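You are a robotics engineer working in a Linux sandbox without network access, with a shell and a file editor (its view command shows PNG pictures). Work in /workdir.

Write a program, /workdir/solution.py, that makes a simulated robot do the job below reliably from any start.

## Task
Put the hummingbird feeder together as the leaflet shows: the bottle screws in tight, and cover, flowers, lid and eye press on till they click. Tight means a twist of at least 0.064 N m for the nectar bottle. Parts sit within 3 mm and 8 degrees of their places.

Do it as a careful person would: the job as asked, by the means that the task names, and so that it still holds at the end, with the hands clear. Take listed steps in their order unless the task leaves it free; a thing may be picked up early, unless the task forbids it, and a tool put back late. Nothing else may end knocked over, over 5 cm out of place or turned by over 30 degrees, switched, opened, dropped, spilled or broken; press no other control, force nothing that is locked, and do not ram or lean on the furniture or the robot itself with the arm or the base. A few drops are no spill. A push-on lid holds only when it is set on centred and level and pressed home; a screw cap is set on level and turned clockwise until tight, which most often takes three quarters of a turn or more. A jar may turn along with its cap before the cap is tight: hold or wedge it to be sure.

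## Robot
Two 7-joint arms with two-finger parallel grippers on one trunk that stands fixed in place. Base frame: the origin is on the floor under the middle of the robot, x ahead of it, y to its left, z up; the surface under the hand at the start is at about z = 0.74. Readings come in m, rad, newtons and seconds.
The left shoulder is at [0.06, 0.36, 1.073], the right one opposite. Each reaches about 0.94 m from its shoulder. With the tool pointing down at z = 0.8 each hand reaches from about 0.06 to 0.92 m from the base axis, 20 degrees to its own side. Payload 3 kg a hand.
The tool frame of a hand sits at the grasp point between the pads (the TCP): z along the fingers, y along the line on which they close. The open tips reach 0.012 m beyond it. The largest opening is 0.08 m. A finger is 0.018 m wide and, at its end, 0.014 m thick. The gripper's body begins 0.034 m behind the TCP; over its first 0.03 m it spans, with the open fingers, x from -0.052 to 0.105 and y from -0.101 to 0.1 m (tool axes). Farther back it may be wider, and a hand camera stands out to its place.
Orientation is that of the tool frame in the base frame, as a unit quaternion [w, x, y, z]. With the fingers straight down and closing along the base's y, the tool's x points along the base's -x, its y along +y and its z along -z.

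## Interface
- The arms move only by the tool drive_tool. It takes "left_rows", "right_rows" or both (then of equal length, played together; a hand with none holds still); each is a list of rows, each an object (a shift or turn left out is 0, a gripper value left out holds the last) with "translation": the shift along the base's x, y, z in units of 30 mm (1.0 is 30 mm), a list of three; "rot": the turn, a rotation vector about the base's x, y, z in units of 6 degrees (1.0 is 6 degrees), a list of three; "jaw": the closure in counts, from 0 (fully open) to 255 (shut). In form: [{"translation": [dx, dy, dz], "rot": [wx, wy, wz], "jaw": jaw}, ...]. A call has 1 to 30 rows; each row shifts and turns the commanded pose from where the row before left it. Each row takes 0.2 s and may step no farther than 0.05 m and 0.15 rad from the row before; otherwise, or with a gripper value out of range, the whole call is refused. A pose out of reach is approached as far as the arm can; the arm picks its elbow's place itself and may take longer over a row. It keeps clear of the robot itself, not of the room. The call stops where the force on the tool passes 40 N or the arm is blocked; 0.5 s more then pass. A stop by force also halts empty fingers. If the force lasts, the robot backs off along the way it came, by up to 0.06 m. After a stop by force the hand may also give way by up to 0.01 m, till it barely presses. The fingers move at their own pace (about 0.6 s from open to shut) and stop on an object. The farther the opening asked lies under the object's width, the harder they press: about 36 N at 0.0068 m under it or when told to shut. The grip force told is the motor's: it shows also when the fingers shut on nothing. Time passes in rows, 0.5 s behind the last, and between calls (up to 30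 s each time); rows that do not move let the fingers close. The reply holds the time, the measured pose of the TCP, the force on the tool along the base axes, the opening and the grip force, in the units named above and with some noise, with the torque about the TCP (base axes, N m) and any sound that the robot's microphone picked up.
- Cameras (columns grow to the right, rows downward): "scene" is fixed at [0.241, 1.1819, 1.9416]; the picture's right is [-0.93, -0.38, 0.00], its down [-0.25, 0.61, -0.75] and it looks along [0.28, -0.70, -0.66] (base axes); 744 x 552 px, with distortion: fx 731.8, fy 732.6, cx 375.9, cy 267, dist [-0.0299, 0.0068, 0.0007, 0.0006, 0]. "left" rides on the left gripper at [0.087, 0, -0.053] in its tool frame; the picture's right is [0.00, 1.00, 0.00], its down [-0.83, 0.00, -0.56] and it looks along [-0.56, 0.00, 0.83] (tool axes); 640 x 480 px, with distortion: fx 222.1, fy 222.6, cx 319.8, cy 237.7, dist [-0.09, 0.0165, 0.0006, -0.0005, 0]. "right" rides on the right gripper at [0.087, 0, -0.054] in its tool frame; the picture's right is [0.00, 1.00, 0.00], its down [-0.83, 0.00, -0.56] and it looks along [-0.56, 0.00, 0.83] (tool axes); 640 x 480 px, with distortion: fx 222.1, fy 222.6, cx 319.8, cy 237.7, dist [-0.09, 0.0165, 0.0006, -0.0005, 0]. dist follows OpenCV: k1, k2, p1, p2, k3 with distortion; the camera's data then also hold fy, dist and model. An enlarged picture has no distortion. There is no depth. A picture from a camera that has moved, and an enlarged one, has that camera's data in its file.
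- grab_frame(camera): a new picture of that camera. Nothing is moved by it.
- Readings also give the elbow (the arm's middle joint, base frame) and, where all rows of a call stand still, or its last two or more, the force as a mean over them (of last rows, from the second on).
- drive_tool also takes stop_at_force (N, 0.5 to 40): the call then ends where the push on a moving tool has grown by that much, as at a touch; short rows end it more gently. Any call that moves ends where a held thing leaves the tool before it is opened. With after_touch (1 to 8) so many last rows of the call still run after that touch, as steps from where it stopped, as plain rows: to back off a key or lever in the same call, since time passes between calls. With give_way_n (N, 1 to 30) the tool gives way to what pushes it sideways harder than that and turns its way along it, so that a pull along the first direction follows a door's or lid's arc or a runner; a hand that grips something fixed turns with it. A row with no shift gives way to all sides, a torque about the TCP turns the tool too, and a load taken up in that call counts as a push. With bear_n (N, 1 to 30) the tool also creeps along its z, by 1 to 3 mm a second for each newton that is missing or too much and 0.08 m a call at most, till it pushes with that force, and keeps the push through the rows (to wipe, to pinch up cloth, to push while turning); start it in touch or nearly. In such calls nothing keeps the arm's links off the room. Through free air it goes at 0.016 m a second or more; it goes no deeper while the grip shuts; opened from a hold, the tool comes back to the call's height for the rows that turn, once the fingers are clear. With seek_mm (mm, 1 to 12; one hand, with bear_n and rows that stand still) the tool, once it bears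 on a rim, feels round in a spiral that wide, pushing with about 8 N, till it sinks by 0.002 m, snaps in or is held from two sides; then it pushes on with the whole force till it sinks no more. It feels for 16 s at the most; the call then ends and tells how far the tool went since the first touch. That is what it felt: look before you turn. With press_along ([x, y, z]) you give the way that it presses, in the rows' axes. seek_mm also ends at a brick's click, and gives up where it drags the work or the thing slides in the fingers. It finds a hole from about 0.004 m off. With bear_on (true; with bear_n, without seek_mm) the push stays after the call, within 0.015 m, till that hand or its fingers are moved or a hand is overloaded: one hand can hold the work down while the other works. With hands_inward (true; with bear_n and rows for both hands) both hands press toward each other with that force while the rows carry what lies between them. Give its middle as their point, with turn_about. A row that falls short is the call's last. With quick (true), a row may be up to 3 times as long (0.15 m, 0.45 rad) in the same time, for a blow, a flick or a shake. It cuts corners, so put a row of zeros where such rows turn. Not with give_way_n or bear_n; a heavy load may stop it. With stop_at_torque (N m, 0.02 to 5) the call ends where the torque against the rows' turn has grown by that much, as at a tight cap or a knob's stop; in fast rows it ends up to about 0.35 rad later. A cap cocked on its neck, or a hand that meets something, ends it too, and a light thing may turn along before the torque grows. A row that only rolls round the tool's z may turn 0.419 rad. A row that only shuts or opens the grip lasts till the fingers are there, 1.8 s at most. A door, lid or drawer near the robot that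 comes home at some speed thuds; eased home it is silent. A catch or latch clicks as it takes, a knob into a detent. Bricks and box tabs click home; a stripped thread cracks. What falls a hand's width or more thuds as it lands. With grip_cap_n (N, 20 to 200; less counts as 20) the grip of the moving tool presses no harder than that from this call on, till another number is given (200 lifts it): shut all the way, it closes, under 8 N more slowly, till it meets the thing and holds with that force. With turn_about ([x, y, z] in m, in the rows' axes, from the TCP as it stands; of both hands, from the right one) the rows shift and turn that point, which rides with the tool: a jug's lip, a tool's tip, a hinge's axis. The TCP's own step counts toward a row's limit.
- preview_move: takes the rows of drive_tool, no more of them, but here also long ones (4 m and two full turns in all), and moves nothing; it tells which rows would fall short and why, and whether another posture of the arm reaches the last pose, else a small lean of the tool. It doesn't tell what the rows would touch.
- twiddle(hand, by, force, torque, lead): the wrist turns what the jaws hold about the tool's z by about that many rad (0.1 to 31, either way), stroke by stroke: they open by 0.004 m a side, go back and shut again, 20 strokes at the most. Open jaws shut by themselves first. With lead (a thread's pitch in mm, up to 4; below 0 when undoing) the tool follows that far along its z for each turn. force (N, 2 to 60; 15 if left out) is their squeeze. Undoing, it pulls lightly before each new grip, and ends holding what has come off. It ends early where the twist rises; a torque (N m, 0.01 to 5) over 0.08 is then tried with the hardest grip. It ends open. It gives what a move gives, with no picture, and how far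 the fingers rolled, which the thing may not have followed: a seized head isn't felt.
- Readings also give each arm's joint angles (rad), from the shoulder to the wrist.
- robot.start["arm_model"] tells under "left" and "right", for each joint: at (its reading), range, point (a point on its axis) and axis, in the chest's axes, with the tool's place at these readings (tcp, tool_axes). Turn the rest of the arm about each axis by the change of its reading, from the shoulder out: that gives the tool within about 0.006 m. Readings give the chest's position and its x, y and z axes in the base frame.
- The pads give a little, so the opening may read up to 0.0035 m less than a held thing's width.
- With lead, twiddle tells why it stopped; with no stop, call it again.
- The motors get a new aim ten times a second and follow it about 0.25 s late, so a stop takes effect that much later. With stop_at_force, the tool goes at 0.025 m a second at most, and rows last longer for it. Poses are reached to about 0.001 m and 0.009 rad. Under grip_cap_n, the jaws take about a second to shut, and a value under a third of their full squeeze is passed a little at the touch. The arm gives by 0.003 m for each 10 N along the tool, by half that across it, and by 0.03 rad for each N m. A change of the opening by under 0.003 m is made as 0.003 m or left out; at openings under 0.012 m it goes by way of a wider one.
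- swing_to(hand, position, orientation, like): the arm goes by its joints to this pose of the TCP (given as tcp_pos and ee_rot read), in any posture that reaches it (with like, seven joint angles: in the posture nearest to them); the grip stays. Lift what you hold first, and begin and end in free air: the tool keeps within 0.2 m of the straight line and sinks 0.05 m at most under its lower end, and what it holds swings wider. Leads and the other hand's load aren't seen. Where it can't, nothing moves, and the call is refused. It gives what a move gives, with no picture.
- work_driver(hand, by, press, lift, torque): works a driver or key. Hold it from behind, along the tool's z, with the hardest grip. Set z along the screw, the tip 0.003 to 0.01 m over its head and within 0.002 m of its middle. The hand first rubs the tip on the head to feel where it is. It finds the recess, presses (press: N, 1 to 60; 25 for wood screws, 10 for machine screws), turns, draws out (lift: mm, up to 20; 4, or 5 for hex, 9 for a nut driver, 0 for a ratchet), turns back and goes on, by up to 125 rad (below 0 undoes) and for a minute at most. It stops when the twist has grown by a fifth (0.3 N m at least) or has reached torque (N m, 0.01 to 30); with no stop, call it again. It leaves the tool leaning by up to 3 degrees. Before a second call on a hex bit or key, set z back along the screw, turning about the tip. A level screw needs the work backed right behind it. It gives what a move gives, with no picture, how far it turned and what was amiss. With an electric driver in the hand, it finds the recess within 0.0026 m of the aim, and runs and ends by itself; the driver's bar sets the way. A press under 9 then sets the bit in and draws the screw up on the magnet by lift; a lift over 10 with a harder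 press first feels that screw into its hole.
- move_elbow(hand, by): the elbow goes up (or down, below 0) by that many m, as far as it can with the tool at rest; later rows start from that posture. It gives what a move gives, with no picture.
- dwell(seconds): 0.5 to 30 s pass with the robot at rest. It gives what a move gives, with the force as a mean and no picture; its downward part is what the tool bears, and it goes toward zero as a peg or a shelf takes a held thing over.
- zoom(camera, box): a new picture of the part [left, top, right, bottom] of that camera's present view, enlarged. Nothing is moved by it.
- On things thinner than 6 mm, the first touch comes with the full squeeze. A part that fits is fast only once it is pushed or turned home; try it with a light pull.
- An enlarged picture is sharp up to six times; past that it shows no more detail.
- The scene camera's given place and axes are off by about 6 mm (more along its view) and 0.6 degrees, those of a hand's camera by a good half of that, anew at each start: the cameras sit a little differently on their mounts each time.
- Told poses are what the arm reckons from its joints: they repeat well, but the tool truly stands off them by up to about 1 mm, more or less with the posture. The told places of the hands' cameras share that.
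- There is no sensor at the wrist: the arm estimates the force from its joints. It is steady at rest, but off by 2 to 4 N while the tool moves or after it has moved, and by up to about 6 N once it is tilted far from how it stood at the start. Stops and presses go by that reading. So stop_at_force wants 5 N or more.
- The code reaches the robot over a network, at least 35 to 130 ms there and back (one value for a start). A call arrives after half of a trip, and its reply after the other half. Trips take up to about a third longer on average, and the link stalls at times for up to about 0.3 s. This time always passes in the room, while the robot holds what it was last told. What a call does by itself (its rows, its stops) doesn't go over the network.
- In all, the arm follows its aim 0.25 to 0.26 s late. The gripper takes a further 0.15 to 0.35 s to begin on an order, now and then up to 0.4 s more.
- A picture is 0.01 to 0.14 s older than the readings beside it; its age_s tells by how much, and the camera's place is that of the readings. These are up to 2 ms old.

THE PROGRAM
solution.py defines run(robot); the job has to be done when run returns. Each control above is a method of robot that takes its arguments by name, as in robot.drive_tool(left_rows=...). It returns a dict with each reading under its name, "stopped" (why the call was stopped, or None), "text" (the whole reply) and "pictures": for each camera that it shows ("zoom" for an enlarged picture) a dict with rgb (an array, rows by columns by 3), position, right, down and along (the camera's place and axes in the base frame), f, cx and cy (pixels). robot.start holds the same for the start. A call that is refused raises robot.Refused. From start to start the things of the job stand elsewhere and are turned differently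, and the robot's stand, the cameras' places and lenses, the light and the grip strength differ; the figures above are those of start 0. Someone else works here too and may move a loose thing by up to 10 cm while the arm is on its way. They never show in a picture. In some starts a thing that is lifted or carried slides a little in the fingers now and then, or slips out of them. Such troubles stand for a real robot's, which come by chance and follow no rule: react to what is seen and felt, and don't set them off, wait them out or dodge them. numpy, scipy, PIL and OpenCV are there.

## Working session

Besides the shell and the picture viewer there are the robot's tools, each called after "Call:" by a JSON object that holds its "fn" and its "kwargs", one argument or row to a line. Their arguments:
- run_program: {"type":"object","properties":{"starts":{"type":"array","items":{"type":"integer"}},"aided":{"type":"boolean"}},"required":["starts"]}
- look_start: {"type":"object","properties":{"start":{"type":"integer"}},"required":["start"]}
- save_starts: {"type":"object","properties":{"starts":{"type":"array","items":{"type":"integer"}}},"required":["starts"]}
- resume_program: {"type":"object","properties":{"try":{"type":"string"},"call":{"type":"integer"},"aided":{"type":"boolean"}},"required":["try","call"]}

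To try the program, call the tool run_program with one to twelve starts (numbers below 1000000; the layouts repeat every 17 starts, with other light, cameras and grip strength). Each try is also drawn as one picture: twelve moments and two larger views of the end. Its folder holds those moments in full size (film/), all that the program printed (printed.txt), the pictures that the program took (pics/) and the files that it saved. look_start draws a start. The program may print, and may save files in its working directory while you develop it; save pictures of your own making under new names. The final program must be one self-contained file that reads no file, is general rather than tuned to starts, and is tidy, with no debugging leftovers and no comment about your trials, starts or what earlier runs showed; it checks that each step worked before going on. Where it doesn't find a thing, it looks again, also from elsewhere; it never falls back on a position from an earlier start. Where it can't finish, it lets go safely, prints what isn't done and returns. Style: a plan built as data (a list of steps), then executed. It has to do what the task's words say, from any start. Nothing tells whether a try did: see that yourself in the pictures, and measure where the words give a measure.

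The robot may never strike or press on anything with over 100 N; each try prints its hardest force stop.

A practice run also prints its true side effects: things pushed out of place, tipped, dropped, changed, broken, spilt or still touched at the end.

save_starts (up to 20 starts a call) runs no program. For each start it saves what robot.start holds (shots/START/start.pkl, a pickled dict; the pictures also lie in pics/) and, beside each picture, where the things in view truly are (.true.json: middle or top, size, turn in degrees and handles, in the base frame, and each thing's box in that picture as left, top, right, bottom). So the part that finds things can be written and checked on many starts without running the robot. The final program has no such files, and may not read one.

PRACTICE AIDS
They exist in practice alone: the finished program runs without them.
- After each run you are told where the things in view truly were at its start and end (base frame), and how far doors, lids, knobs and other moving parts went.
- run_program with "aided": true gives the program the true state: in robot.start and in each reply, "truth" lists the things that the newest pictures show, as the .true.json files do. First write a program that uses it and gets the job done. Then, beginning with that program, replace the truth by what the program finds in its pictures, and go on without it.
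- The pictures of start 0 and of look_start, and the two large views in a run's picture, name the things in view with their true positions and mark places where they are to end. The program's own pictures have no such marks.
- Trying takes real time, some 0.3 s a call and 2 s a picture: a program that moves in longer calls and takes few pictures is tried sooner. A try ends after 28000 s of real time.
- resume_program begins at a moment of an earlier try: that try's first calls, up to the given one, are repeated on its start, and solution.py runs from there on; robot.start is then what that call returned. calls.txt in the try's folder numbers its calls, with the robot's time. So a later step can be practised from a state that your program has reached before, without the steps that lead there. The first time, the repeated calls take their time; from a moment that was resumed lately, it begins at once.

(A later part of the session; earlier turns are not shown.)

```bash
cd /workdir/dev; cat p3_view.py
```

```text
# ---------------------------------------------------------------- pictures

CONTRAST = 4.0  # of an edge that is as likely real as not, in per cent for each pixel


def hand_blocks(gap):
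    """The hand in its tool frame, as maps from the unit cube to each of its blocks."""
    def block(x, y, z, lean=0.0):
        size = np.diag([x[1] - x[0], y[1] - y[0], z[1] - z[0]]).astype(float)
        size[1, 2] = lean
        return frame(size * MM, np.array([x[0], y[0], z[0]]) * MM)

    half = gap / MM / 2
    finger = [block((-9, 9), (half, half + 14), (-7.5, 12)),
              block((-10, 10), (half + 16, half + 27), (-25, -7.5), lean=-10.5),
              block((-10.5, 10.5), (half + 10, half + 27), (-34, -25))]
    body = [block((-21, 21), (-102, 102), (-60, -34)), block((-29, 29), (-102, 102), (-112, -60)),
            block((-52, -29), (-17, 17), (-79, -41)), block((74, 110), (-15, 15), (-81, -46))]
    return np.array(finger + [np.diag([1.0, -1, 1, 1]) @ b for b in finger] + body)


def behind_blocks(points, eye, blocks):
    into = inverse(blocks)
    start, ray = apply(into, points), apply(into, eye[None]) - apply(into, points)
    ray[np.abs(ray) < 1e-9] = 1e-9
    a, b = (0.02 - start) / ray, (0.98 - start) / ray
    enter, leave = np.minimum(a, b).max(-1), np.maximum(a, b).min(-1)
    return ((enter < leave) & (leave > 0) & (enter < 1)).any(0)


class View:
    """A picture with the pose of its camera; `blocks` are the parts of the hand that it may show."""

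    def __init__(self, picture, pose, blocks=None):
        self.rgb, self.pose, self.blocks = picture["rgb"], pose, blocks
        self.focal = np.array([picture["f"], picture.get("fy", picture["f"])])
        self.centre = np.array([picture["cx"], picture["cy"]]) - 0.5
        self.dist = np.asarray(picture.get("dist", np.zeros(5)), float)
        self.size = np.array(self.rgb.shape[1::-1])
        self.eye = pose[:3, 3]
        self.cache = {}

    def project(self, points):
        local = (points - self.eye) @ self.pose[:3, :3]
        plane = local[..., :2] / np.maximum(local[..., 2:], 1e-4)
        if self.dist.any():
            square = np.minimum(dot(plane, plane), 6.0)[..., None]
            plane = plane * (1 + self.dist[0] * square + self.dist[1] * square ** 2)
        return plane * self.focal + self.centre

    def shows(self, points, border=3):
        pixels = self.project(points)
        inside = ((pixels > border) & (pixels < self.size - 1 - border)).all(-1)
        if self.blocks is not None and inside.any():
            inside[inside] = ~behind_blocks(points[inside], self.eye, self.blocks)
        return inside

    def free_of(self, things):
        """A mask of the pixels that show neither the hand nor one of the things."""
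        mask = np.ones(self.rgb.shape[:2], np.float32)
        corners = apply(self.blocks, grid(*[(0.0, 1.0)] * 3))
        for points in [*corners, *(thing.points for thing in things)]:
            ahead = points[(points - self.eye) @ self.pose[:3, 2] > 0.01]
            if len(ahead):
                cv2.fillConvexPoly(mask, cv2.convexHull(self.project(ahead).astype(np.int32)), 0)
        return cv2.erode(mask, np.ones((9, 9)))

    def scale(self, point):
        """Pixels per metre at a point."""
        return self.focal[0] / max((point - self.eye) @ self.pose[:3, 2], 1e-3)

    def smooth(self, blur):
        if blur not in self.cache:
            self.cache[blur] = cv2.GaussianBlur(self.rgb.astype(np.float32), (0, 0), blur)
        return self.cache[blur]

    def faintest(self):
        """The contrast at which an edge stands out from the grain of this picture."""
        if "faintest" not in self.cache:
            tones = 100 * self.smooth(0.9)[::4] / (self.rgb.mean((0, 1)) + 40)
            self.cache["faintest"] = np.clip(4.5 * np.median(norm(np.diff(tones, axis=1))), 1.6, CONTRAST)
        return self.cache["faintest"]

    def tint(self):
        """How much redder than green each pixel is, which sets the clear bottle off from the table."""
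        if "tint" not in self.cache:
            tones = np.log(self.smooth(2.0) + 8)
            self.cache["tint"] = tones[..., 0] - tones[..., 1]
        return self.cache["tint"]

    def edges(self, reach):
        """Edge strength times (cos, sin) of twice the edge's direction, spread over `reach` pixels."""
        key = ("edges", max(1, round(reach)))
        if key not in self.cache:
            tones = 100 * np.log(self.smooth(1.2) + 40)
            gx, gy = (cv2.Sobel(tones, cv2.CV_32F, *order) / 8 for order in ((1, 0), (0, 1)))
            power = dot(gx, gx) + dot(gy, gy)
            field_ = np.stack([dot(gx, gx) - dot(gy, gy), 2 * dot(gx, gy)], -1) / (power + 3.0 ** 2)[..., None]
            self.cache[key] = cv2.GaussianBlur(field_, (0, 0), key[1]) * np.hypot(1, key[1] / 2)
        return self.cache[key]


def sample(image, pixels):
    pixels = pixels.astype(np.float32)
    return cv2.remap(image, pixels[..., 0], pixels[..., 1], cv2.INTER_LINEAR, borderMode=cv2.BORDER_REPLICATE)


def trace(shape, pose, view, most, others=()):
    """The visible outline: indices, points, pixels, unit normals in the picture and weights."""
    index, silhouette = shape.outline(spot(inverse(pose), view.eye), most)
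    points = apply(pose, shape.points[index])
    seen = view.shows(points)
    seen[seen] = unhidden(points[seen], view.eye, others)
    index, points = index[seen], points[seen]
    pixels = view.project(points)
    along = unit(view.project(points + 1e-4 * shape.tangents[index] @ pose[:3, :3].T) - pixels)
    return index, points, pixels, along[:, ::-1] * [-1, 1], np.where(silhouette[seen], 1.0, 0.5)


def find_edges(view, pixels, normals, reach, faint):
    """Along each normal, the offset of the best edge within `reach` pixels and how sure it is."""
    steps = np.arange(-np.ceil(reach) - 2, np.ceil(reach) + 2.1, 0.5)
    colours = sample(view.smooth(0.9), pixels[:, None] + steps[:, None] * normals[:, None])
    tones = 100 * colours / (colours.mean(1, keepdims=True) + 40)
    slope, steps = norm(tones[:, 2:] - tones[:, :-2]), steps[2:-2]
    before, here, after = slope[:, :-2], slope[:, 1:-1], slope[:, 2:]
    contrast = view.faintest() if faint else CONTRAST
    sure = np.where((here >= before) & (here > after), here ** 2 / (here ** 2 + contrast ** 2), 0)
    best = (sure * np.exp(-0.5 * (steps / reach) ** 2)).argmax(1)
    before, here, after, sure = (a[np.arange(len(best)), best] for a in (before, here, after, sure))
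    return steps[best] + 0.25 * (before - after) / np.minimum(before - 2 * here + after, -1e-6), sure


@dataclass
class Match:
    """A shape fitted to pictures; `support` is the share of its outline that lies on edges."""
    pose: np.ndarray
    support: float
    seen: int = 0


def refine(shape, pose, views, slack, reaches=(1.5, 1.0, 0.6, 0.4, 0.3), axes=EYE3, others=(), most=320):
    """Pull a shape's outline onto the edges of the views.

    `slack` is how far it may shift (mm) along and turn (degrees) about the `axes`; `reaches` is how
    far, in mm, edges are looked for in each round.
    """
    stiff = np.diag(1 / (np.array(slack, float) * np.repeat([MM, DEG], 3)) ** 2)
    first, moved = pose, np.zeros(6)
    pivot = spot(first, shape.middle)
    for reach in reaches:
        rows, misses, weights, widths = [], [], [], []
        for view in views:
            _, points, pixels, normals, weight = trace(shape, pose, view, most, others)
            if len(points) < 6:
                continue
            width = max(reach * MM * view.scale(points.mean(0)), 2.0)
            miss, sure = find_edges(view, pixels, normals, width, shape.clear)
            pull = np.stack([dot(view.project(points + 1e-4 * axis) - pixels, normals) for axis in EYE3], 1) / 1e-4
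            arm = points - spot(pose, shape.middle)
            rows.append(np.hstack([pull @ axes, np.cross(arm, pull) @ axes]))
            misses.append(miss), weights.append(weight * sure), widths.append(np.full(len(miss), width / 3))
        if not rows:
            return Match(first, 0.0)
        rows, misses, weights, widths = map(np.concatenate, (rows, misses, weights, widths))
        step = np.zeros(6)
        for narrowing in (2.0, 1.4, 1.0, 1.0):
            trust = 0.3 * weights / ((widths * narrowing) ** 2 + (misses - rows @ step) ** 2)
            step = np.linalg.solve((rows.T * trust) @ rows + stiff, (rows.T * trust) @ misses - stiff @ moved)
        moved = moved + step
        spin = turn(axes @ moved[3:])
        pose = frame(spin @ first[:3, :3], spin @ (first[:3, 3] - pivot) + pivot + axes @ moved[:3])
    hits = total = seen = 0
    for view in views:
        _, points, pixels, normals, weight = trace(shape, pose, view, most, others)
        if len(points) >= 6:
            width = max(0.3 * MM * view.scale(points.mean(0)), 1.3)
            miss, sure = find_edges(view, pixels, normals, width, shape.clear)
            hits += weight @ (sure * np.exp(-0.5 * (miss / width) ** 4))
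            total, seen = total + weight.sum(), seen + len(points)
    return Match(pose, hits / max(total, 20), seen)


def scan(shape, poses, shifts, views, grain, others=(), keep=4):
    """The best few of the given poses, each moved by the shift that lays its outline best on edges."""
    found = []
    for pose in poses:
        score, total = np.zeros(len(shifts)), 0.0
        for view in views:
            _, points, pixels, normals, weight = trace(shape, pose, view, 130, others)
            if len(points) < 6:
                continue
            reach, moved = grain * view.scale(points[0]), view.project(points + shifts[:, None])
            doubled = np.stack([normals[:, 0] ** 2 - normals[:, 1] ** 2, 2 * normals[:, 0] * normals[:, 1]], 1)
            merit = np.minimum(dot(sample(view.edges(reach / 2), moved), doubled), 1)
            if shape.clear:
                out = normals * reach * np.sign(dot(normals, pixels - view.project(spot(pose, shape.middle))))[:, None]
                merit += np.clip((sample(view.tint(), moved - out) - sample(view.tint(), moved + out)) / 0.06, -1, 1)
            score += (merit * ((moved > 0) & (moved < view.size)).all(-1)) @ weight
            total += weight.sum()
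        for _ in range(-(-keep // len(poses))):
            best = score.argmax()
            found.append((score[best] / (total + 8), shifted(pose, shifts[best])))
            score[norm(shifts - shifts[best]) < 1.5 * grain] = -np.inf
    return [pose for _, pose in sorted(found, key=lambda pair: -pair[0])[:keep]]
```

```bash
cd /workdir/dev; cat p4_find.py
```

```text
# ---------------------------------------------------------------- finding things

LIKELY, SURE = 0.45, 0.55  # shares of a thing's outline that have to lie on edges of the picture


@dataclass(eq=False)
class Thing:
    kind: Kind
    pose: np.ndarray
    support: float = 0.0

    @property
    def middle(self):
        return spot(self.pose, self.kind.shape.middle)

    @property
    def tilt(self):
        return angle_between(self.pose[:3, 2], UP)

    @property
    def points(self):
        return apply(self.pose, self.kind.shape.points)


class Relief:
    """The height of the things over each spot of the table, and the room that points have over it."""

    CELL = 1.5 * MM
    CORNER = np.array([0.39, -0.75])
    SIZE = np.array([560, 1000])
    MARGINS = np.array([0, 1.5, 3, 4.5, 6, 9, 12, 18, 27]) * MM

    def __init__(self, things):
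        self.heights = np.zeros(self.SIZE, np.float32)
        self.grown = {}
        for thing in things:
            skin = apply(thing.pose, thing.kind.shape.skin)
            np.maximum.at(self.heights, self.cells(skin), skin[:, 2].astype(np.float32))
        self.heights = cv2.morphologyEx(self.heights, cv2.MORPH_CLOSE, np.ones((2, 2)))

    def cells(self, points):
        index = np.clip(((points[..., :2] - self.CORNER) / self.CELL).astype(int), 0, self.SIZE - 1)
        return index[..., 0], index[..., 1]

    def height(self, points, margin=0.0):
        """The height of the highest thing within the margin of each point; 0 over the bare table."""
        cells = round(margin / self.CELL)
        if cells not in self.grown:
            disc = cv2.getStructuringElement(cv2.MORPH_ELLIPSE, (2 * cells + 1,) * 2)
            self.grown[cells] = cv2.dilate(self.heights, disc)
        return self.grown[cells][self.cells(points)]

    def room(self, points, most):
        """The distance, up to `most`, that each set of points (along the last axis but one) keeps from the things."""
        room = np.full(points.shape[:-1], most)
        close = np.nonzero(points[..., 2] < self.height(points, most) + most)
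        for margin in self.MARGINS[self.MARGINS < most - 1e-6][::-1]:
            room[close] = margin
            still = points[close][:, 2] < self.height(points[close], margin) + margin
            close = tuple(index[still] for index in close)
        room[close] = -MM
        return room.min(-1)


def resting(shape, rotation, place):
    """The pose with this rotation that has its middle over `place` and its lowest point at that height."""
    pose = frame(rotation, place - rotation @ shape.middle * [1, 1, 0])
    return shifted(pose, -UP * (shape.points @ rotation[2]).min())


def rest_poses(kind, place):
    """The ways in which a thing can lie at a place, close enough to each other for a fit to begin."""
    step = min(15, 6 * MM / kind.shape.radius / DEG)
    for tilt, spin in kind.rests:
        span = kind.period if tilt % 180 == 0 else 360
        for angle in np.linspace(0, span, max(1, round(span / step)), endpoint=False):
            yield resting(kind.shape, about(UP, angle * DEG) @ about((0, 1, 0), tilt * DEG) @ about(UP, spin * DEG),
                          place)


def spun(pose, period, step):
    """The pose turned about its own axis in steps through a period (degrees), half of it to either side."""
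    count = period // (2 * step)
    return pose @ frame(about(UP, np.arange(-count, count + 1) * step * DEG))


def turned_like(pose, other, period):
    """The pose turned about its own axis by the multiple of `period` degrees (0: any turn) nearest to the other."""
    angle = heading(pose[:3, :3].T @ other[:3, 0])
    return pose @ frame(about(UP, angle - wrap(angle, period * DEG) if period else angle))


def best_views(views, shape, place, most=3):
    """Of each viewpoint the picture that shows most of a thing, best first."""
    ring = place + min(shape.radius, 0.06) * level(np.arange(8) * np.pi / 4)
    worth = {view: view.shows(ring).mean() ** 3 * view.focal[0] / norm(view.eye - place) ** 2 for view in views}
    chosen = []
    for view in sorted(views, key=worth.get, reverse=True):
        if worth[view] >= 0.15 * max(worth.values()) and all(norm(view.eye - v.eye) > 0.02 for v in chosen):
            chosen.append(view)
    return chosen[:most]


def miscoloured(thing, views, others):
    """Whether a white or golden thing looks red, or a flower's yellow centre is not where it should be."""
    votes = []
    for view in views if thing.kind.colour in ("white", "gold") else ():
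        skin = apply(thing.pose, thing.kind.shape.skin[::4])
        seen = view.shows(skin) & unhidden(skin, view.eye, others)
        if seen.mean() < 0.4:
            continue
        tones = np.log(sample(view.smooth(0.9), view.project(thing.middle + 0.85 * (skin[seen] - thing.middle))[None])[0] + 8)
        red, warm = -np.diff(tones).T
        facing = dot(unit(view.eye - thing.middle), thing.pose[:3, 2]) if thing.kind is FLOWER else -1
        if np.percentile(red, 30) > 0.7:
            votes.append(True)
        elif thing.kind.colour == "white" and abs(facing) > 0.4 and seen.mean() > 0.9:
            votes.append((np.percentile(warm, 97) - np.percentile(warm, 20) > 0.35) != (facing > 0))
    return bool(votes) and all(votes)


def locate(kind, poses, views, spread, others=(), rise=0.0, lean=0.5, sag=1.0):
    """Fit a thing that lies within `spread` of one of the poses, or up to `rise` above it.

    The middle one of the poses is the likeliest. It may also lean by about `lean` degrees and stand about `sag` mm higher or lower.
    """
    shape = kind.shape
    grain = np.clip(shape.radius / 14, 1.2 * MM, 5 * MM)
    steps = np.linspace(-spread, spread, 2 * round(spread / grain) + 1)
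    shifts = grid(steps, steps, np.arange(0, rise + 1e-6, 1.5 * grain))
    reaches = [max(grain / MM * share, 0.3) for share in (1.3, 0.9, 0.6, 0.35, 0.2)]
    fits = []
    for pose in [poses[len(poses) // 2], *scan(shape, poses, shifts, views, grain, others, keep=6)]:
        match = refine(shape, pose, views, (5, 5, sag, lean, lean, 10), reaches, others=others)
        here, expected = spot(match.pose, shape.middle), spot(pose, shape.middle)
        afloat = abs(here[2] - expected[2]) - 0.01 * norm(views[0].eye - here) - rise
        fits.append(Thing(kind, match.pose, match.support - 0.1 * max(afloat / MM, 0)))
        if miscoloured(fits[-1], views, others):
            fits[-1].support /= 2
    best = max(fits, key=lambda fit: fit.support)
    if miscoloured(best, views, others):
        return best
    if 20 * DEG < best.tilt < 170 * DEG:
        spins, slack, reaches = np.arange(0, 72 if kind is FLOWER else 1, 12), (2, 2, sag, 3, 3, 3), reaches[1:]
    else:
        spins, slack, reaches = [-8, -4, 4, 8] * bool(kind.period), (2, 2, sag / 3, lean / 3, lean / 3, 2), reaches[3:]
    for pose in [best.pose @ frame(about(UP, spin * DEG)) for spin in spins if best.support > 0.3]:
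        match = refine(shape, pose, views, slack, reaches, others=others)
        if match.support > best.support + 0.01:
            best = Thing(kind, match.pose, match.support)
    return best


class Overview:
    """Wide pictures of the table laid on one grid, to tell where its edges are and where things may be."""

    CELL = 2.5 * MM
    XS, YS = np.arange(0.42, 1.02, CELL), np.arange(-0.72, 0.72, CELL)

    def __init__(self, views):
        self.views = views
        tone, seen = self.blend(lambda view, pixels, free: np.log(sample(view.smooth(0.9), pixels)[..., 1] + 8), 0)
        tone = np.ma.masked_where(seen < 0.5, tone)
        rise = np.ma.median((np.roll(tone, -2, 0) - np.roll(tone, 2, 0))[:, np.abs(self.YS) < 0.35], 1)
        near = self.XS[np.where(self.XS < 0.65, rise.filled(0), 0)[2:].argmax() + 2]
        rows = (self.XS > near + 0.02) & (self.XS < near + 0.3)
        rise = np.ma.median((np.roll(tone, -2, 1) - np.roll(tone, 2, 1))[rows], 0).filled(0)
        sides = []
        for sign in (-1, 1):
            step = np.where((sign * self.YS > 0.3) & (sign * self.YS < 0.66), -sign * rise, 0)
            sides.append(self.YS[step.argmax()] if step.max() > 0.25 else sign * 0.64)
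        self.low, self.high = np.array([near, sides[0]]), np.array([self.XS[-1], sides[1]])

    def inset(self, points):
        """How far points lie inside the table's edges."""
        return np.minimum(points[..., :2] - self.low, self.high - points[..., :2]).min(-1)

    def points(self, height):
        return grid(self.XS, self.YS, [TABLE + height]).reshape(len(self.XS), len(self.YS), 3)

    def blend(self, cue, height, masked=()):
        points = self.points(height)
        total, count = np.zeros(points.shape[:2]), np.full(points.shape[:2], 1e-3)
        for view in self.views:
            pixels = view.project(points)
            inside = ((pixels > 0) & (pixels < view.size - 1)).all(-1)
            total += cue(view, pixels, inside) * inside * sample(view.free_of(masked), pixels)
            count += inside * sample(view.free_of(()), pixels)
        return total / count, count

    def likely_places(self, kind, known, relief):
        """Places whose colour stands out as this kind of thing would, best first."""
        size = 0.4 * min(kind.shape.radius, 0.075) / self.CELL
        points = self.points(0.016)
        inset = self.inset(points)
        covered = cv2.erode((relief.height(points) > 0).astype(np.uint8), np.ones((5, 5)))

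        def cue(view, pixels, inside):
            if kind.colour == "clear":
                return norm(sample(view.edges(2), pixels)) * (inset > 0.012)
            tones = sample(view.smooth(0.9), pixels) + 8
            bare = inside & (inset > 0.01)
            r, g, b = np.moveaxis(tones / np.median(tones[bare] if bare.any() else tones[0], axis=0), -1, 0)
            red, warm = (r - g) / (r + g), (g - b) / (g + b)
            if kind.colour == "white":
                grey = bare * (red < 0.03) * (warm < 0.03) * 1.0
                around = cv2.GaussianBlur(g * grey, (0, 0), 3 * size) / (cv2.GaussianBlur(grey, (0, 0), 3 * size) + 1e-6)
                bright = np.clip(np.log(g / (around + 0.01)), 0, 0.4) * (red < 0.1) * (inset > 0)
                return np.maximum(bright, 0.4 * grey * covered)
            return (inset > -0.01) * np.clip({"red": (red - 0.14) / 0.08, "gold": (warm - 0.16) / 0.1,
                                              "wood": (np.minimum(warm, red + 0.03) - 0.03) / 0.04 * (warm < 0.2)
                                              }[kind.colour], 0, 1)

        masked = [thing for thing in known if kind.colour == "clear" or thing.kind is LEAFLET]
        likeness = self.blend(cue, 0.016, masked)[0]
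        score = cv2.GaussianBlur(likeness, (0, 0), size) - 0.6 * cv2.GaussianBlur(likeness, (0, 0), 2 * size)
        peaks = (score >= cv2.dilate(score, np.ones((2 * round(size) + 1,) * 2))) & (score > 0.01) & (inset > -0.01)
        return points[peaks][np.argsort(-score[peaks])]


def clash(thing, others):
    """Whether a thing would take up room that another one has."""
    shape = thing.kind.shape
    inner = shape.middle + 0.7 * (shape.skin[::len(shape.skin) // 300] - shape.middle)
    return any(other.kind.shape.holds(apply(inverse(other.pose) @ thing.pose, inner)).mean() > 0.08
               for other in others if norm(other.middle - thing.middle) < shape.radius + other.kind.shape.radius)


def screens(things, place):
    """The (shape, pose) of the things that may hide something at this place."""
    return [(thing.kind.shape, thing.pose) for thing in things
            if thing.kind is not LEAFLET and norm(thing.middle - place) < thing.kind.shape.radius + 0.1]


def find_leaflet(views):
    shifts = grid(np.arange(-0.12, 0.121, 0.008), np.arange(-0.056, 0.057, 0.008), [0])
    matches = [refine(LEAFLET.shape, pose, views, (15, 15, 1, 0.2, 0.2, 5), (10, 7, 4, 2, 1))
               for y in np.arange(-0.4, 0.41, 0.1)
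               for pose in scan(LEAFLET.shape, frame(about(UP, np.arange(-24, 25, 4) * DEG), (0.98, y, TABLE)),
                                shifts, views, 8 * MM, keep=1)]
    best = max(matches, key=lambda match: match.support)
    return Thing(LEAFLET, best.pose, best.support)


def best_fits(fits, counts):
    """The best fits that lie apart from each other, of each kind no more than its count."""
    chosen = []
    for fit in sorted(fits, key=lambda fit: -fit.support):
        if sum(other.kind is fit.kind for other in chosen) < counts[fit.kind] and all(
                norm(other.middle - fit.middle) > fit.kind.shape.radius for other in chosen):
            chosen.append(fit)
    return chosen


def gather(kinds, overview, views, known, least, guesses=()):
    """The things of these kinds, all of one colour, that are not among the known ones.

    They are the best fits with the `least` support or more, of those on the table and the guesses.
    """
    missing = {kind: kind.count - sum(thing.kind is kind for thing in known) for kind in kinds}
    kinds = [kind for kind in kinds if missing[kind] > 0]
    if not kinds:
        return []
    relief, fits = Relief(known), [guess for guess in guesses if guess.support > least]
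    places = overview.likely_places(kinds[0], known, relief)[:10 + 2 * sum(missing.values())]
    floors = np.maximum(relief.height(places), TABLE)
    for index in np.argsort(floors > TABLE + 0.012, kind="stable"):
        chosen = best_fits(fits, missing)
        if len(chosen) == sum(missing.values()) and all(fit.support > SURE + 0.2 * (fit in guesses) for fit in chosen):
            break
        place = np.array([*places[index, :2], floors[index]])
        for kind in kinds:
            spread = (0.8 if kind.shape.clear else 0.45) * kind.shape.radius + 0.5 * (place[2] - TABLE)
            fit = locate(kind, list(rest_poses(kind, place)), best_views(views, kind.shape, place), spread,
                         screens(known, place), sag=0.3)
            if fit.support > least and overview.inset(fit.middle) > -0.005 and not clash(fit, known):
                fits.append(fit)
    for view in views:
        view.cache.clear()
    return best_fits(fits, missing)
```

```bash
cd /workdir/dev; cat p5_plan.py
```

```text
# ---------------------------------------------------------------- reach and room

SHOULDER = np.array([0.06, 0.36, 1.073])
UPPER_ARM, FOREARM = 0.3266, 0.3928
SPINS = np.arange(40) * 9 * DEG
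PLAY = 5 * MM  # by so much the fingers open at least beyond a thing's width


def surface(blocks, spacing):
    """Points on the faces of blocks."""
    faces = []
    for block in blocks:
        cube = grid(*[np.linspace(0, 1, int(size / spacing) + 2) for size in norm(block[:3, :3].T)])
        faces.append(apply(block, cube[((cube == 0) | (cube == 1)).any(1)]))
    return np.concatenate(faces)


def finger_points(gap):
    return thinned(surface(hand_blocks(gap)[:6], 4 * MM), 3 * MM)


def ball(radius, count=80):
    heights = np.linspace(-1, 1, count)
    return radius * (level(np.arange(count) * 2.4) * np.sqrt(1 - heights ** 2)[:, None] + heights[:, None] * UP)


HAND_BODY = np.concatenate([thinned(surface(hand_blocks(0)[6:], 12 * MM), 10 * MM),
                            ball(0.046) - 0.135 * UP, ball(0.055) - 0.207 * UP])


class Posture:
    """How one arm stands, elbow up, with its tool at each of the given poses."""

    def __init__(self, sign, shoulder, poses):
        along, hub = poses[..., :3, 2], poses[..., :3, 3] - 0.207 * poses[..., :3, 2]
        forearm = hub - shoulder
        for _ in range(2):
            outward = unit(forearm - dot(forearm, along)[..., None] * along)
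            self.wrist = hub - 0.088 * outward
            line = self.wrist - shoulder
            span = norm(line)
            droop = np.arccos(np.clip((span ** 2 + FOREARM ** 2 - UPPER_ARM ** 2) / (2 * span * FOREARM), -1, 1))
            slope = np.arcsin(line[..., 2] / span) - droop - 12 * DEG
            forearm = level(heading(line)) * np.cos(slope)[..., None] + np.sin(slope)[..., None] * UP
        side = poses[..., :3, 0]
        twist = np.arctan2(dot(np.cross(side, -outward), along), dot(side, -outward))
        twist = wrap(twist + sign * 45 * DEG)
        self.spare = UPPER_ARM + FOREARM - span
        self.bend = angle_between(forearm, along) * np.sign(dot(outward, level(heading(line)) + UP))
        self.twist = twist
        self.lean = swing(-UP, along)
        yaw = heading(-(turn(-self.lean) @ poses[..., :3, :3])[..., 0])
        guess = heading(line) + twist - sign * 45 * DEG
        self.yaw = guess + wrap(yaw - guess)

    def comfort(self):
        """A score that falls towards the arm's limits and is minus infinity at them."""
        spare = self.spare - 0.012 * norm(self.lean)  # a leaning tool needs more of it for small corrections
        score = (np.minimum(spare / 0.04, 1) + 80 * np.minimum(spare - 0.004, 0) + 0.6 * np.minimum(self.bend / (35 * DEG), 1)
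                 - 0.35 * (self.twist / np.pi) ** 2 - 1.5 * np.maximum(np.abs(self.twist) - 130 * DEG, 0))
        return np.where((self.spare > 0.004) & (self.bend > 10 * DEG) & (np.abs(self.twist) < 152 * DEG), score, -np.inf)


def ease(poses, gap, relief):
    """A score for the room that the hand has at each pose and on its way there; minus infinity for none."""
    score = -0.5 * (angle_between(poses[:, :3, 2], -UP) / (45 * DEG)) ** 2 + 0.2 * poses[:, 2, 0]
    for points, least, plenty, weight in ((finger_points(gap), 1.5 * MM, 6 * MM, 1.2), (HAND_BODY, 4.5 * MM, 18 * MM, 0.6)):
        for batch in np.array_split(np.flatnonzero(np.isfinite(score)), len(score) // 1500 + 1):
            floor = (poses[batch, 2, :3] @ points.T).min(1) + poses[batch, 2, 3] - TABLE
            score[batch] += np.where(floor < least, -np.inf, 0.4 * np.minimum(floor / (2.5 * least), 1))
            batch = batch[floor >= least]
            placed = apply(poses[batch], points)
            room = np.minimum(relief.room(placed, plenty),
                              relief.room(placed[:, ::3] - 0.025 * poses[batch, None, :3, 2], plenty))
            score[batch] += np.where(room < least, -np.inf, weight * room / plenty)
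    return score


class Grasps:
    """The ways to take a kind of thing by one of its walls: tool poses in its frame, by style and spin."""

    def __init__(self, kind, width, low, high, off_axis):
        self.width = width * MM
        pitch, height, across, along = grid(SPINS, np.linspace(low + 3, high - 3, int(np.clip((high - low) // 4, 2, 6))),
                                            (-5.5, -3, 0, 3, 5.5), (1, 5, 7.5, 9)).T
        rotation = about((0, 1, 0), pitch) @ DOWN
        pad = np.stack([across, 0 * across, along], 1)
        tool = frame(rotation, (height[:, None] * UP + [0, off_axis, 0] - (rotation @ pad[..., None])[..., 0]) * MM)
        line = apply(inverse(tool), np.linspace((0, off_axis, low), (0, off_axis, high), 2 * int(high - low)) * MM) / MM
        inset = np.minimum(8.7 - np.abs(line[..., 0]), np.minimum(line[..., 2] + 5.7, 12 - line[..., 2]))
        length, depth = (inset > 0).sum(1) / 2, inset.max(1)
        quality = 0.8 * np.minimum(length / 14, 1) + 0.8 * np.minimum(depth / 6, 1)
        good = np.flatnonzero((length >= 4.5) & (depth >= 2.9))
        good = good[np.unique(np.round(np.c_[pitch[good] / DEG, tool[good, :3, 3] / (kind.shape.radius / 16 + 0.5 * MM)]), axis=0, return_index=True)[1]]
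        poses = frame(about(UP, SPINS)) @ tool[good, None]
        skin = thinned(kind.shape.skin, kind.shape.radius / 12)
        free = np.array([self.free(apply(inverse(spins), skin)) for spins in poses])
        self.poses, self.free_, self.quality = poses[free.any(1)], free[free.any(1)], quality[good][free.any(1)]

    def free(self, points):
        """Whether the hand can come along its fingers and shut without meeting these points (tool frame)."""
        x, y, z = np.abs(points[..., 0]), np.abs(points[..., 1]) - self.width / 2, points[..., 2]
        finger = (x < 11.5 * MM) & (y > 1.5 * MM) & (y < 34 * MM) & (z < 13.5 * MM)
        body = (x < 24 * MM) & (z < -31 * MM) | (x < 0.055) & (z < -38 * MM) | (points[..., 0] > 0) & (z < -43 * MM)
        return ~(finger | body).any(-1)


@functools.cache
def grasps_of(kind):
    return [Grasps(kind, *grip) for grip in kind.grips]


@dataclass
class Transfer:
    """One arm's way to take a thing and set it down: tool poses at both ends, and the thing's pose at the last."""
    score: float
    side: str
    width: float
    take: np.ndarray
    put: np.ndarray
    goal: np.ndarray


def rate(poses, allowed, relief, side):
    """How well one arm can stand at each pose, as far as its reach and its wrist's room go."""
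    sign = 1 if side == "left" else -1
    score = np.full(allowed.shape, -np.inf)
    posture = Posture(sign, SHOULDER * [1, sign, 1], poses[allowed])
    wrist = posture.wrist[:, None] + ball(0.062, 40)
    free = (posture.wrist[:, 2] > TABLE + 0.07) & (relief.room(wrist, 9 * MM) >= 9 * MM)
    score[allowed] = np.where(free, posture.comfort(), -np.inf)
    return score


def rate_grasps(grasps, pose, relief, allowed):
    """For each arm, the score of each grasp of a thing at this pose."""
    poses = pose @ grasps.poses
    allowed = allowed & (poses[..., 2, 2] < -np.cos(92 * DEG)) & (np.abs(poses[..., 2, 1]) < 0.5)
    scores = {side: rate(poses, allowed, relief, side) for side in SIDES}
    allowed = np.isfinite(np.maximum(*scores.values()))
    room = np.full(allowed.shape, -np.inf)
    room[allowed] = ease(poses[allowed], grasps.width + PLAY, relief) - 2 * np.abs(poses[allowed][:, 2, 1])
    return {side: score + room for side, score in scores.items()}


class Planner:
    """Finds the ways to bring one thing from where it is to a goal, among the other things."""

    def __init__(self, thing, relief):
        self.thing, self.relief = thing, relief
        self.takes = [(grasps, rate_grasps(grasps, thing.pose, relief, grasps.free_)) for grasps in grasps_of(thing.kind)]

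    def can_take(self):
        return any(np.isfinite(scores).any() for _, takes in self.takes for scores in takes.values())

    def transfers(self, goal, period):
        """Best first; the thing may end turned about its axis by any multiple of `period` degrees (0: any turn)."""
        found = []
        fits = (np.subtract.outer(np.arange(len(SPINS)), np.arange(len(SPINS))) * 9) % (period or 9) == 0
        for grasps, takes in self.takes:
            useful = np.isfinite(np.maximum(*takes.values())) @ fits
            for side, puts in rate_grasps(grasps, goal, self.relief, useful).items():
                total = np.where(fits, takes[side][:, :, None] + puts[:, None, :], -np.inf) + grasps.quality[:, None, None]
                best = total.reshape(len(total), -1).argmax(1)
                for style, (first, last) in enumerate(zip(*np.unravel_index(best, fits.shape))):
                    if np.isfinite(total[style, first, last]):
                        put = goal @ grasps.poses[style, last]
                        found.append(Transfer(total[style, first, last], side, grasps.width,
                                              self.thing.pose @ grasps.poses[style, first], put,
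                                              put @ inverse(grasps.poses[style, first])))
        return sorted(found, key=lambda transfer: -transfer.score)


def free_places(others, overview, radius):
    """Places on the table with room for a thing of this radius: where, the room to spare, each arm's distance."""
    relief = Relief(others)
    room = cv2.distanceTransform((relief.heights == 0).astype(np.uint8), cv2.DIST_L2, 5) * relief.CELL
    places = grid(np.arange(0.5, 0.86, 0.005), np.arange(-0.55, 0.55, 0.005), [TABLE])
    spare = room[relief.cells(places)] - radius
    good = (spare > 0.006) & (overview.inset(places) > min(radius + 0.03, 0.075))
    spans = np.stack([norm((places - SHOULDER * [1, sign, 1])[:, :2]) for sign in (1, -1)], 1)
    return places[good], spare[good], spans[good]


def best_places(places, scores, count):
    chosen = []
    for place in places[np.argsort(-scores)]:
        if len(chosen) < count and all(norm(place - other) > 0.05 for other in chosen):
            chosen.append(place)
    return chosen


def gaps(places, radius, thing):
    """How far a thing stays from circles round these places, as seen from above."""
    return KDTree(thing.points[:, :2]).query(places[..., :2])[0] - radius


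def riders(thing, others):
    """The loose things that lie on this one."""
    def overlap(upper, lower):
        skin = apply(lower.pose, lower.kind.shape.skin)
        return (Relief([upper]).height(skin) > skin[:, 2] + 2 * MM).sum()

    return [other for other in others if other.kind.grips and gaps(thing.middle, thing.kind.shape.radius, other) < 0
            and overlap(other, thing) > max(overlap(thing, other), 20)]


def building_sites(basin, others, overview):
    """Where the feeder can be built: in reach of the arms from above, and with few loose things in the way."""
    radius = BASIN.shape.radius
    places, spare, spans = free_places([thing for thing in others if not thing.kind.grips], overview, radius)
    away = norm((places - basin.middle)[:, :2])
    scores = (0.6 * np.minimum(spare / 0.03, 1) + 0.5 * (away < 0.005) - 1.5 * away
              - 25 * np.maximum(spans.min(1) - 0.7, 0) - 9 * np.clip(spans.max(1) - 0.72, 0, 0.13))
    for thing in others:
        if thing.kind.grips:
            gap, wanted = gaps(places, radius, thing), 0.06 if thing.kind in (BOTTLE, EYE) else 0.025
            scores -= 0.5 * (gap < 6 * MM) + 0.4 * np.clip(1 - gap / wanted, 0, 1)
    return best_places(places[spans.min(1) < 0.742], scores[spans.min(1) < 0.742], 5)


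def detours(planner, others, overview, leads_on=lambda planner: True):
    """Transfers to a free place that `leads_on`, or else to one where the thing lies more nearly upright."""
    thing, kind = planner.thing, planner.thing.kind
    places, spare, spans = free_places(others, overview, kind.shape.radius)
    scores = np.minimum(spare / 0.08, 1) - 10 * np.maximum(spans.max(1) - 0.7, 0) - 0.5 * norm(places - thing.middle)
    righting = []
    for tilt, spin in sorted(kind.rests + kind.tips, key=lambda rest: (rest[0] > 0) == (kind is FLOWER)):
        if tilt * DEG > thing.tilt + 10 * DEG or not planner.can_take():
            continue
        for place in best_places(places, scores, 3):
            found = []
            for yaw in np.arange(0, 360 if tilt % 180 else 1, 45):
                rotation = about(UP, yaw * DEG) @ about((0, 1, 0), tilt * DEG) @ about(UP, spin * DEG)
                found += planner.transfers(resting(kind.shape, rotation, place), 0)[:1]
            for transfer in sorted(found, key=lambda transfer: -transfer.score)[:3]:
                if (tilt, spin) in kind.rests and leads_on(Planner(Thing(kind, transfer.goal), planner.relief)):
                    yield transfer
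                elif tilt * DEG < thing.tilt - 20 * DEG:
                    righting.append(transfer)
    yield from sorted(righting, key=lambda transfer: -transfer.score)


def drags(thing, relief, overview):
    """Ways to slide a thing into the open with the shut fingertips on its top, best first."""
    skin = apply(thing.pose, thing.kind.shape.skin)
    top = np.array([*thing.middle[:2], skin[norm((skin - thing.middle)[:, :2]) < 0.3 * thing.kind.shape.radius, 2].max()])
    if thing.kind is EYE:
        top = spot(thing.pose, UP * 20 * MM) + UP * 7.5 * MM
    starts = np.concatenate([
        frame(about(UP, SPINS) @ about((0, 1, 0), tilt * DEG) @ DOWN, top) @ frame(place=(edge * MM, 0, -12 * MM))
        for tilt, edge in ((0, 0), (0, 6), (0, -6), (20, 9), (-20, -9), (40, 9), (-40, -9))])
    skin, found = skin[::len(skin) // 400], []
    for distance, angle in itertools.product((0.035, 0.07), SPINS[::2]):
        shift = distance * level(angle)
        way = skin + np.linspace(0, shift, 8)[:, None]
        rubs = (relief.height(way) > way[..., 2]).sum(1)
        if rubs.max() > rubs[0] or rubs[-1] or overview.inset(way[-1]).min() < 0.015:
            continue
        room = np.mean([relief.room(way[-1], most) / most for most in (9 * MM, 27 * MM)])
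        far = min(norm((top + shift - SHOULDER * [1, sign, 1])[:2]) for sign in (1, -1))
        poses = shifted(starts, np.linspace(0, shift, 3)[:, None])
        for side in SIDES:
            scores = rate(poses, np.ones(poses.shape[:2], bool), relief, side).min(0)
            fine = np.isfinite(scores)
            scores[fine] += ease(poses[:, fine].reshape(-1, 4, 4), 0, relief).reshape(3, -1).min(0)
            if np.isfinite(scores.max()):
                found.append(Transfer(scores.max() + 2 * room - 20 * max(far - 0.72, 0), side, 0.0,
                                      *poses[::2, scores.argmax()], shifted(thing.pose, shift)))
    return sorted(found, key=lambda transfer: -transfer.score)
```

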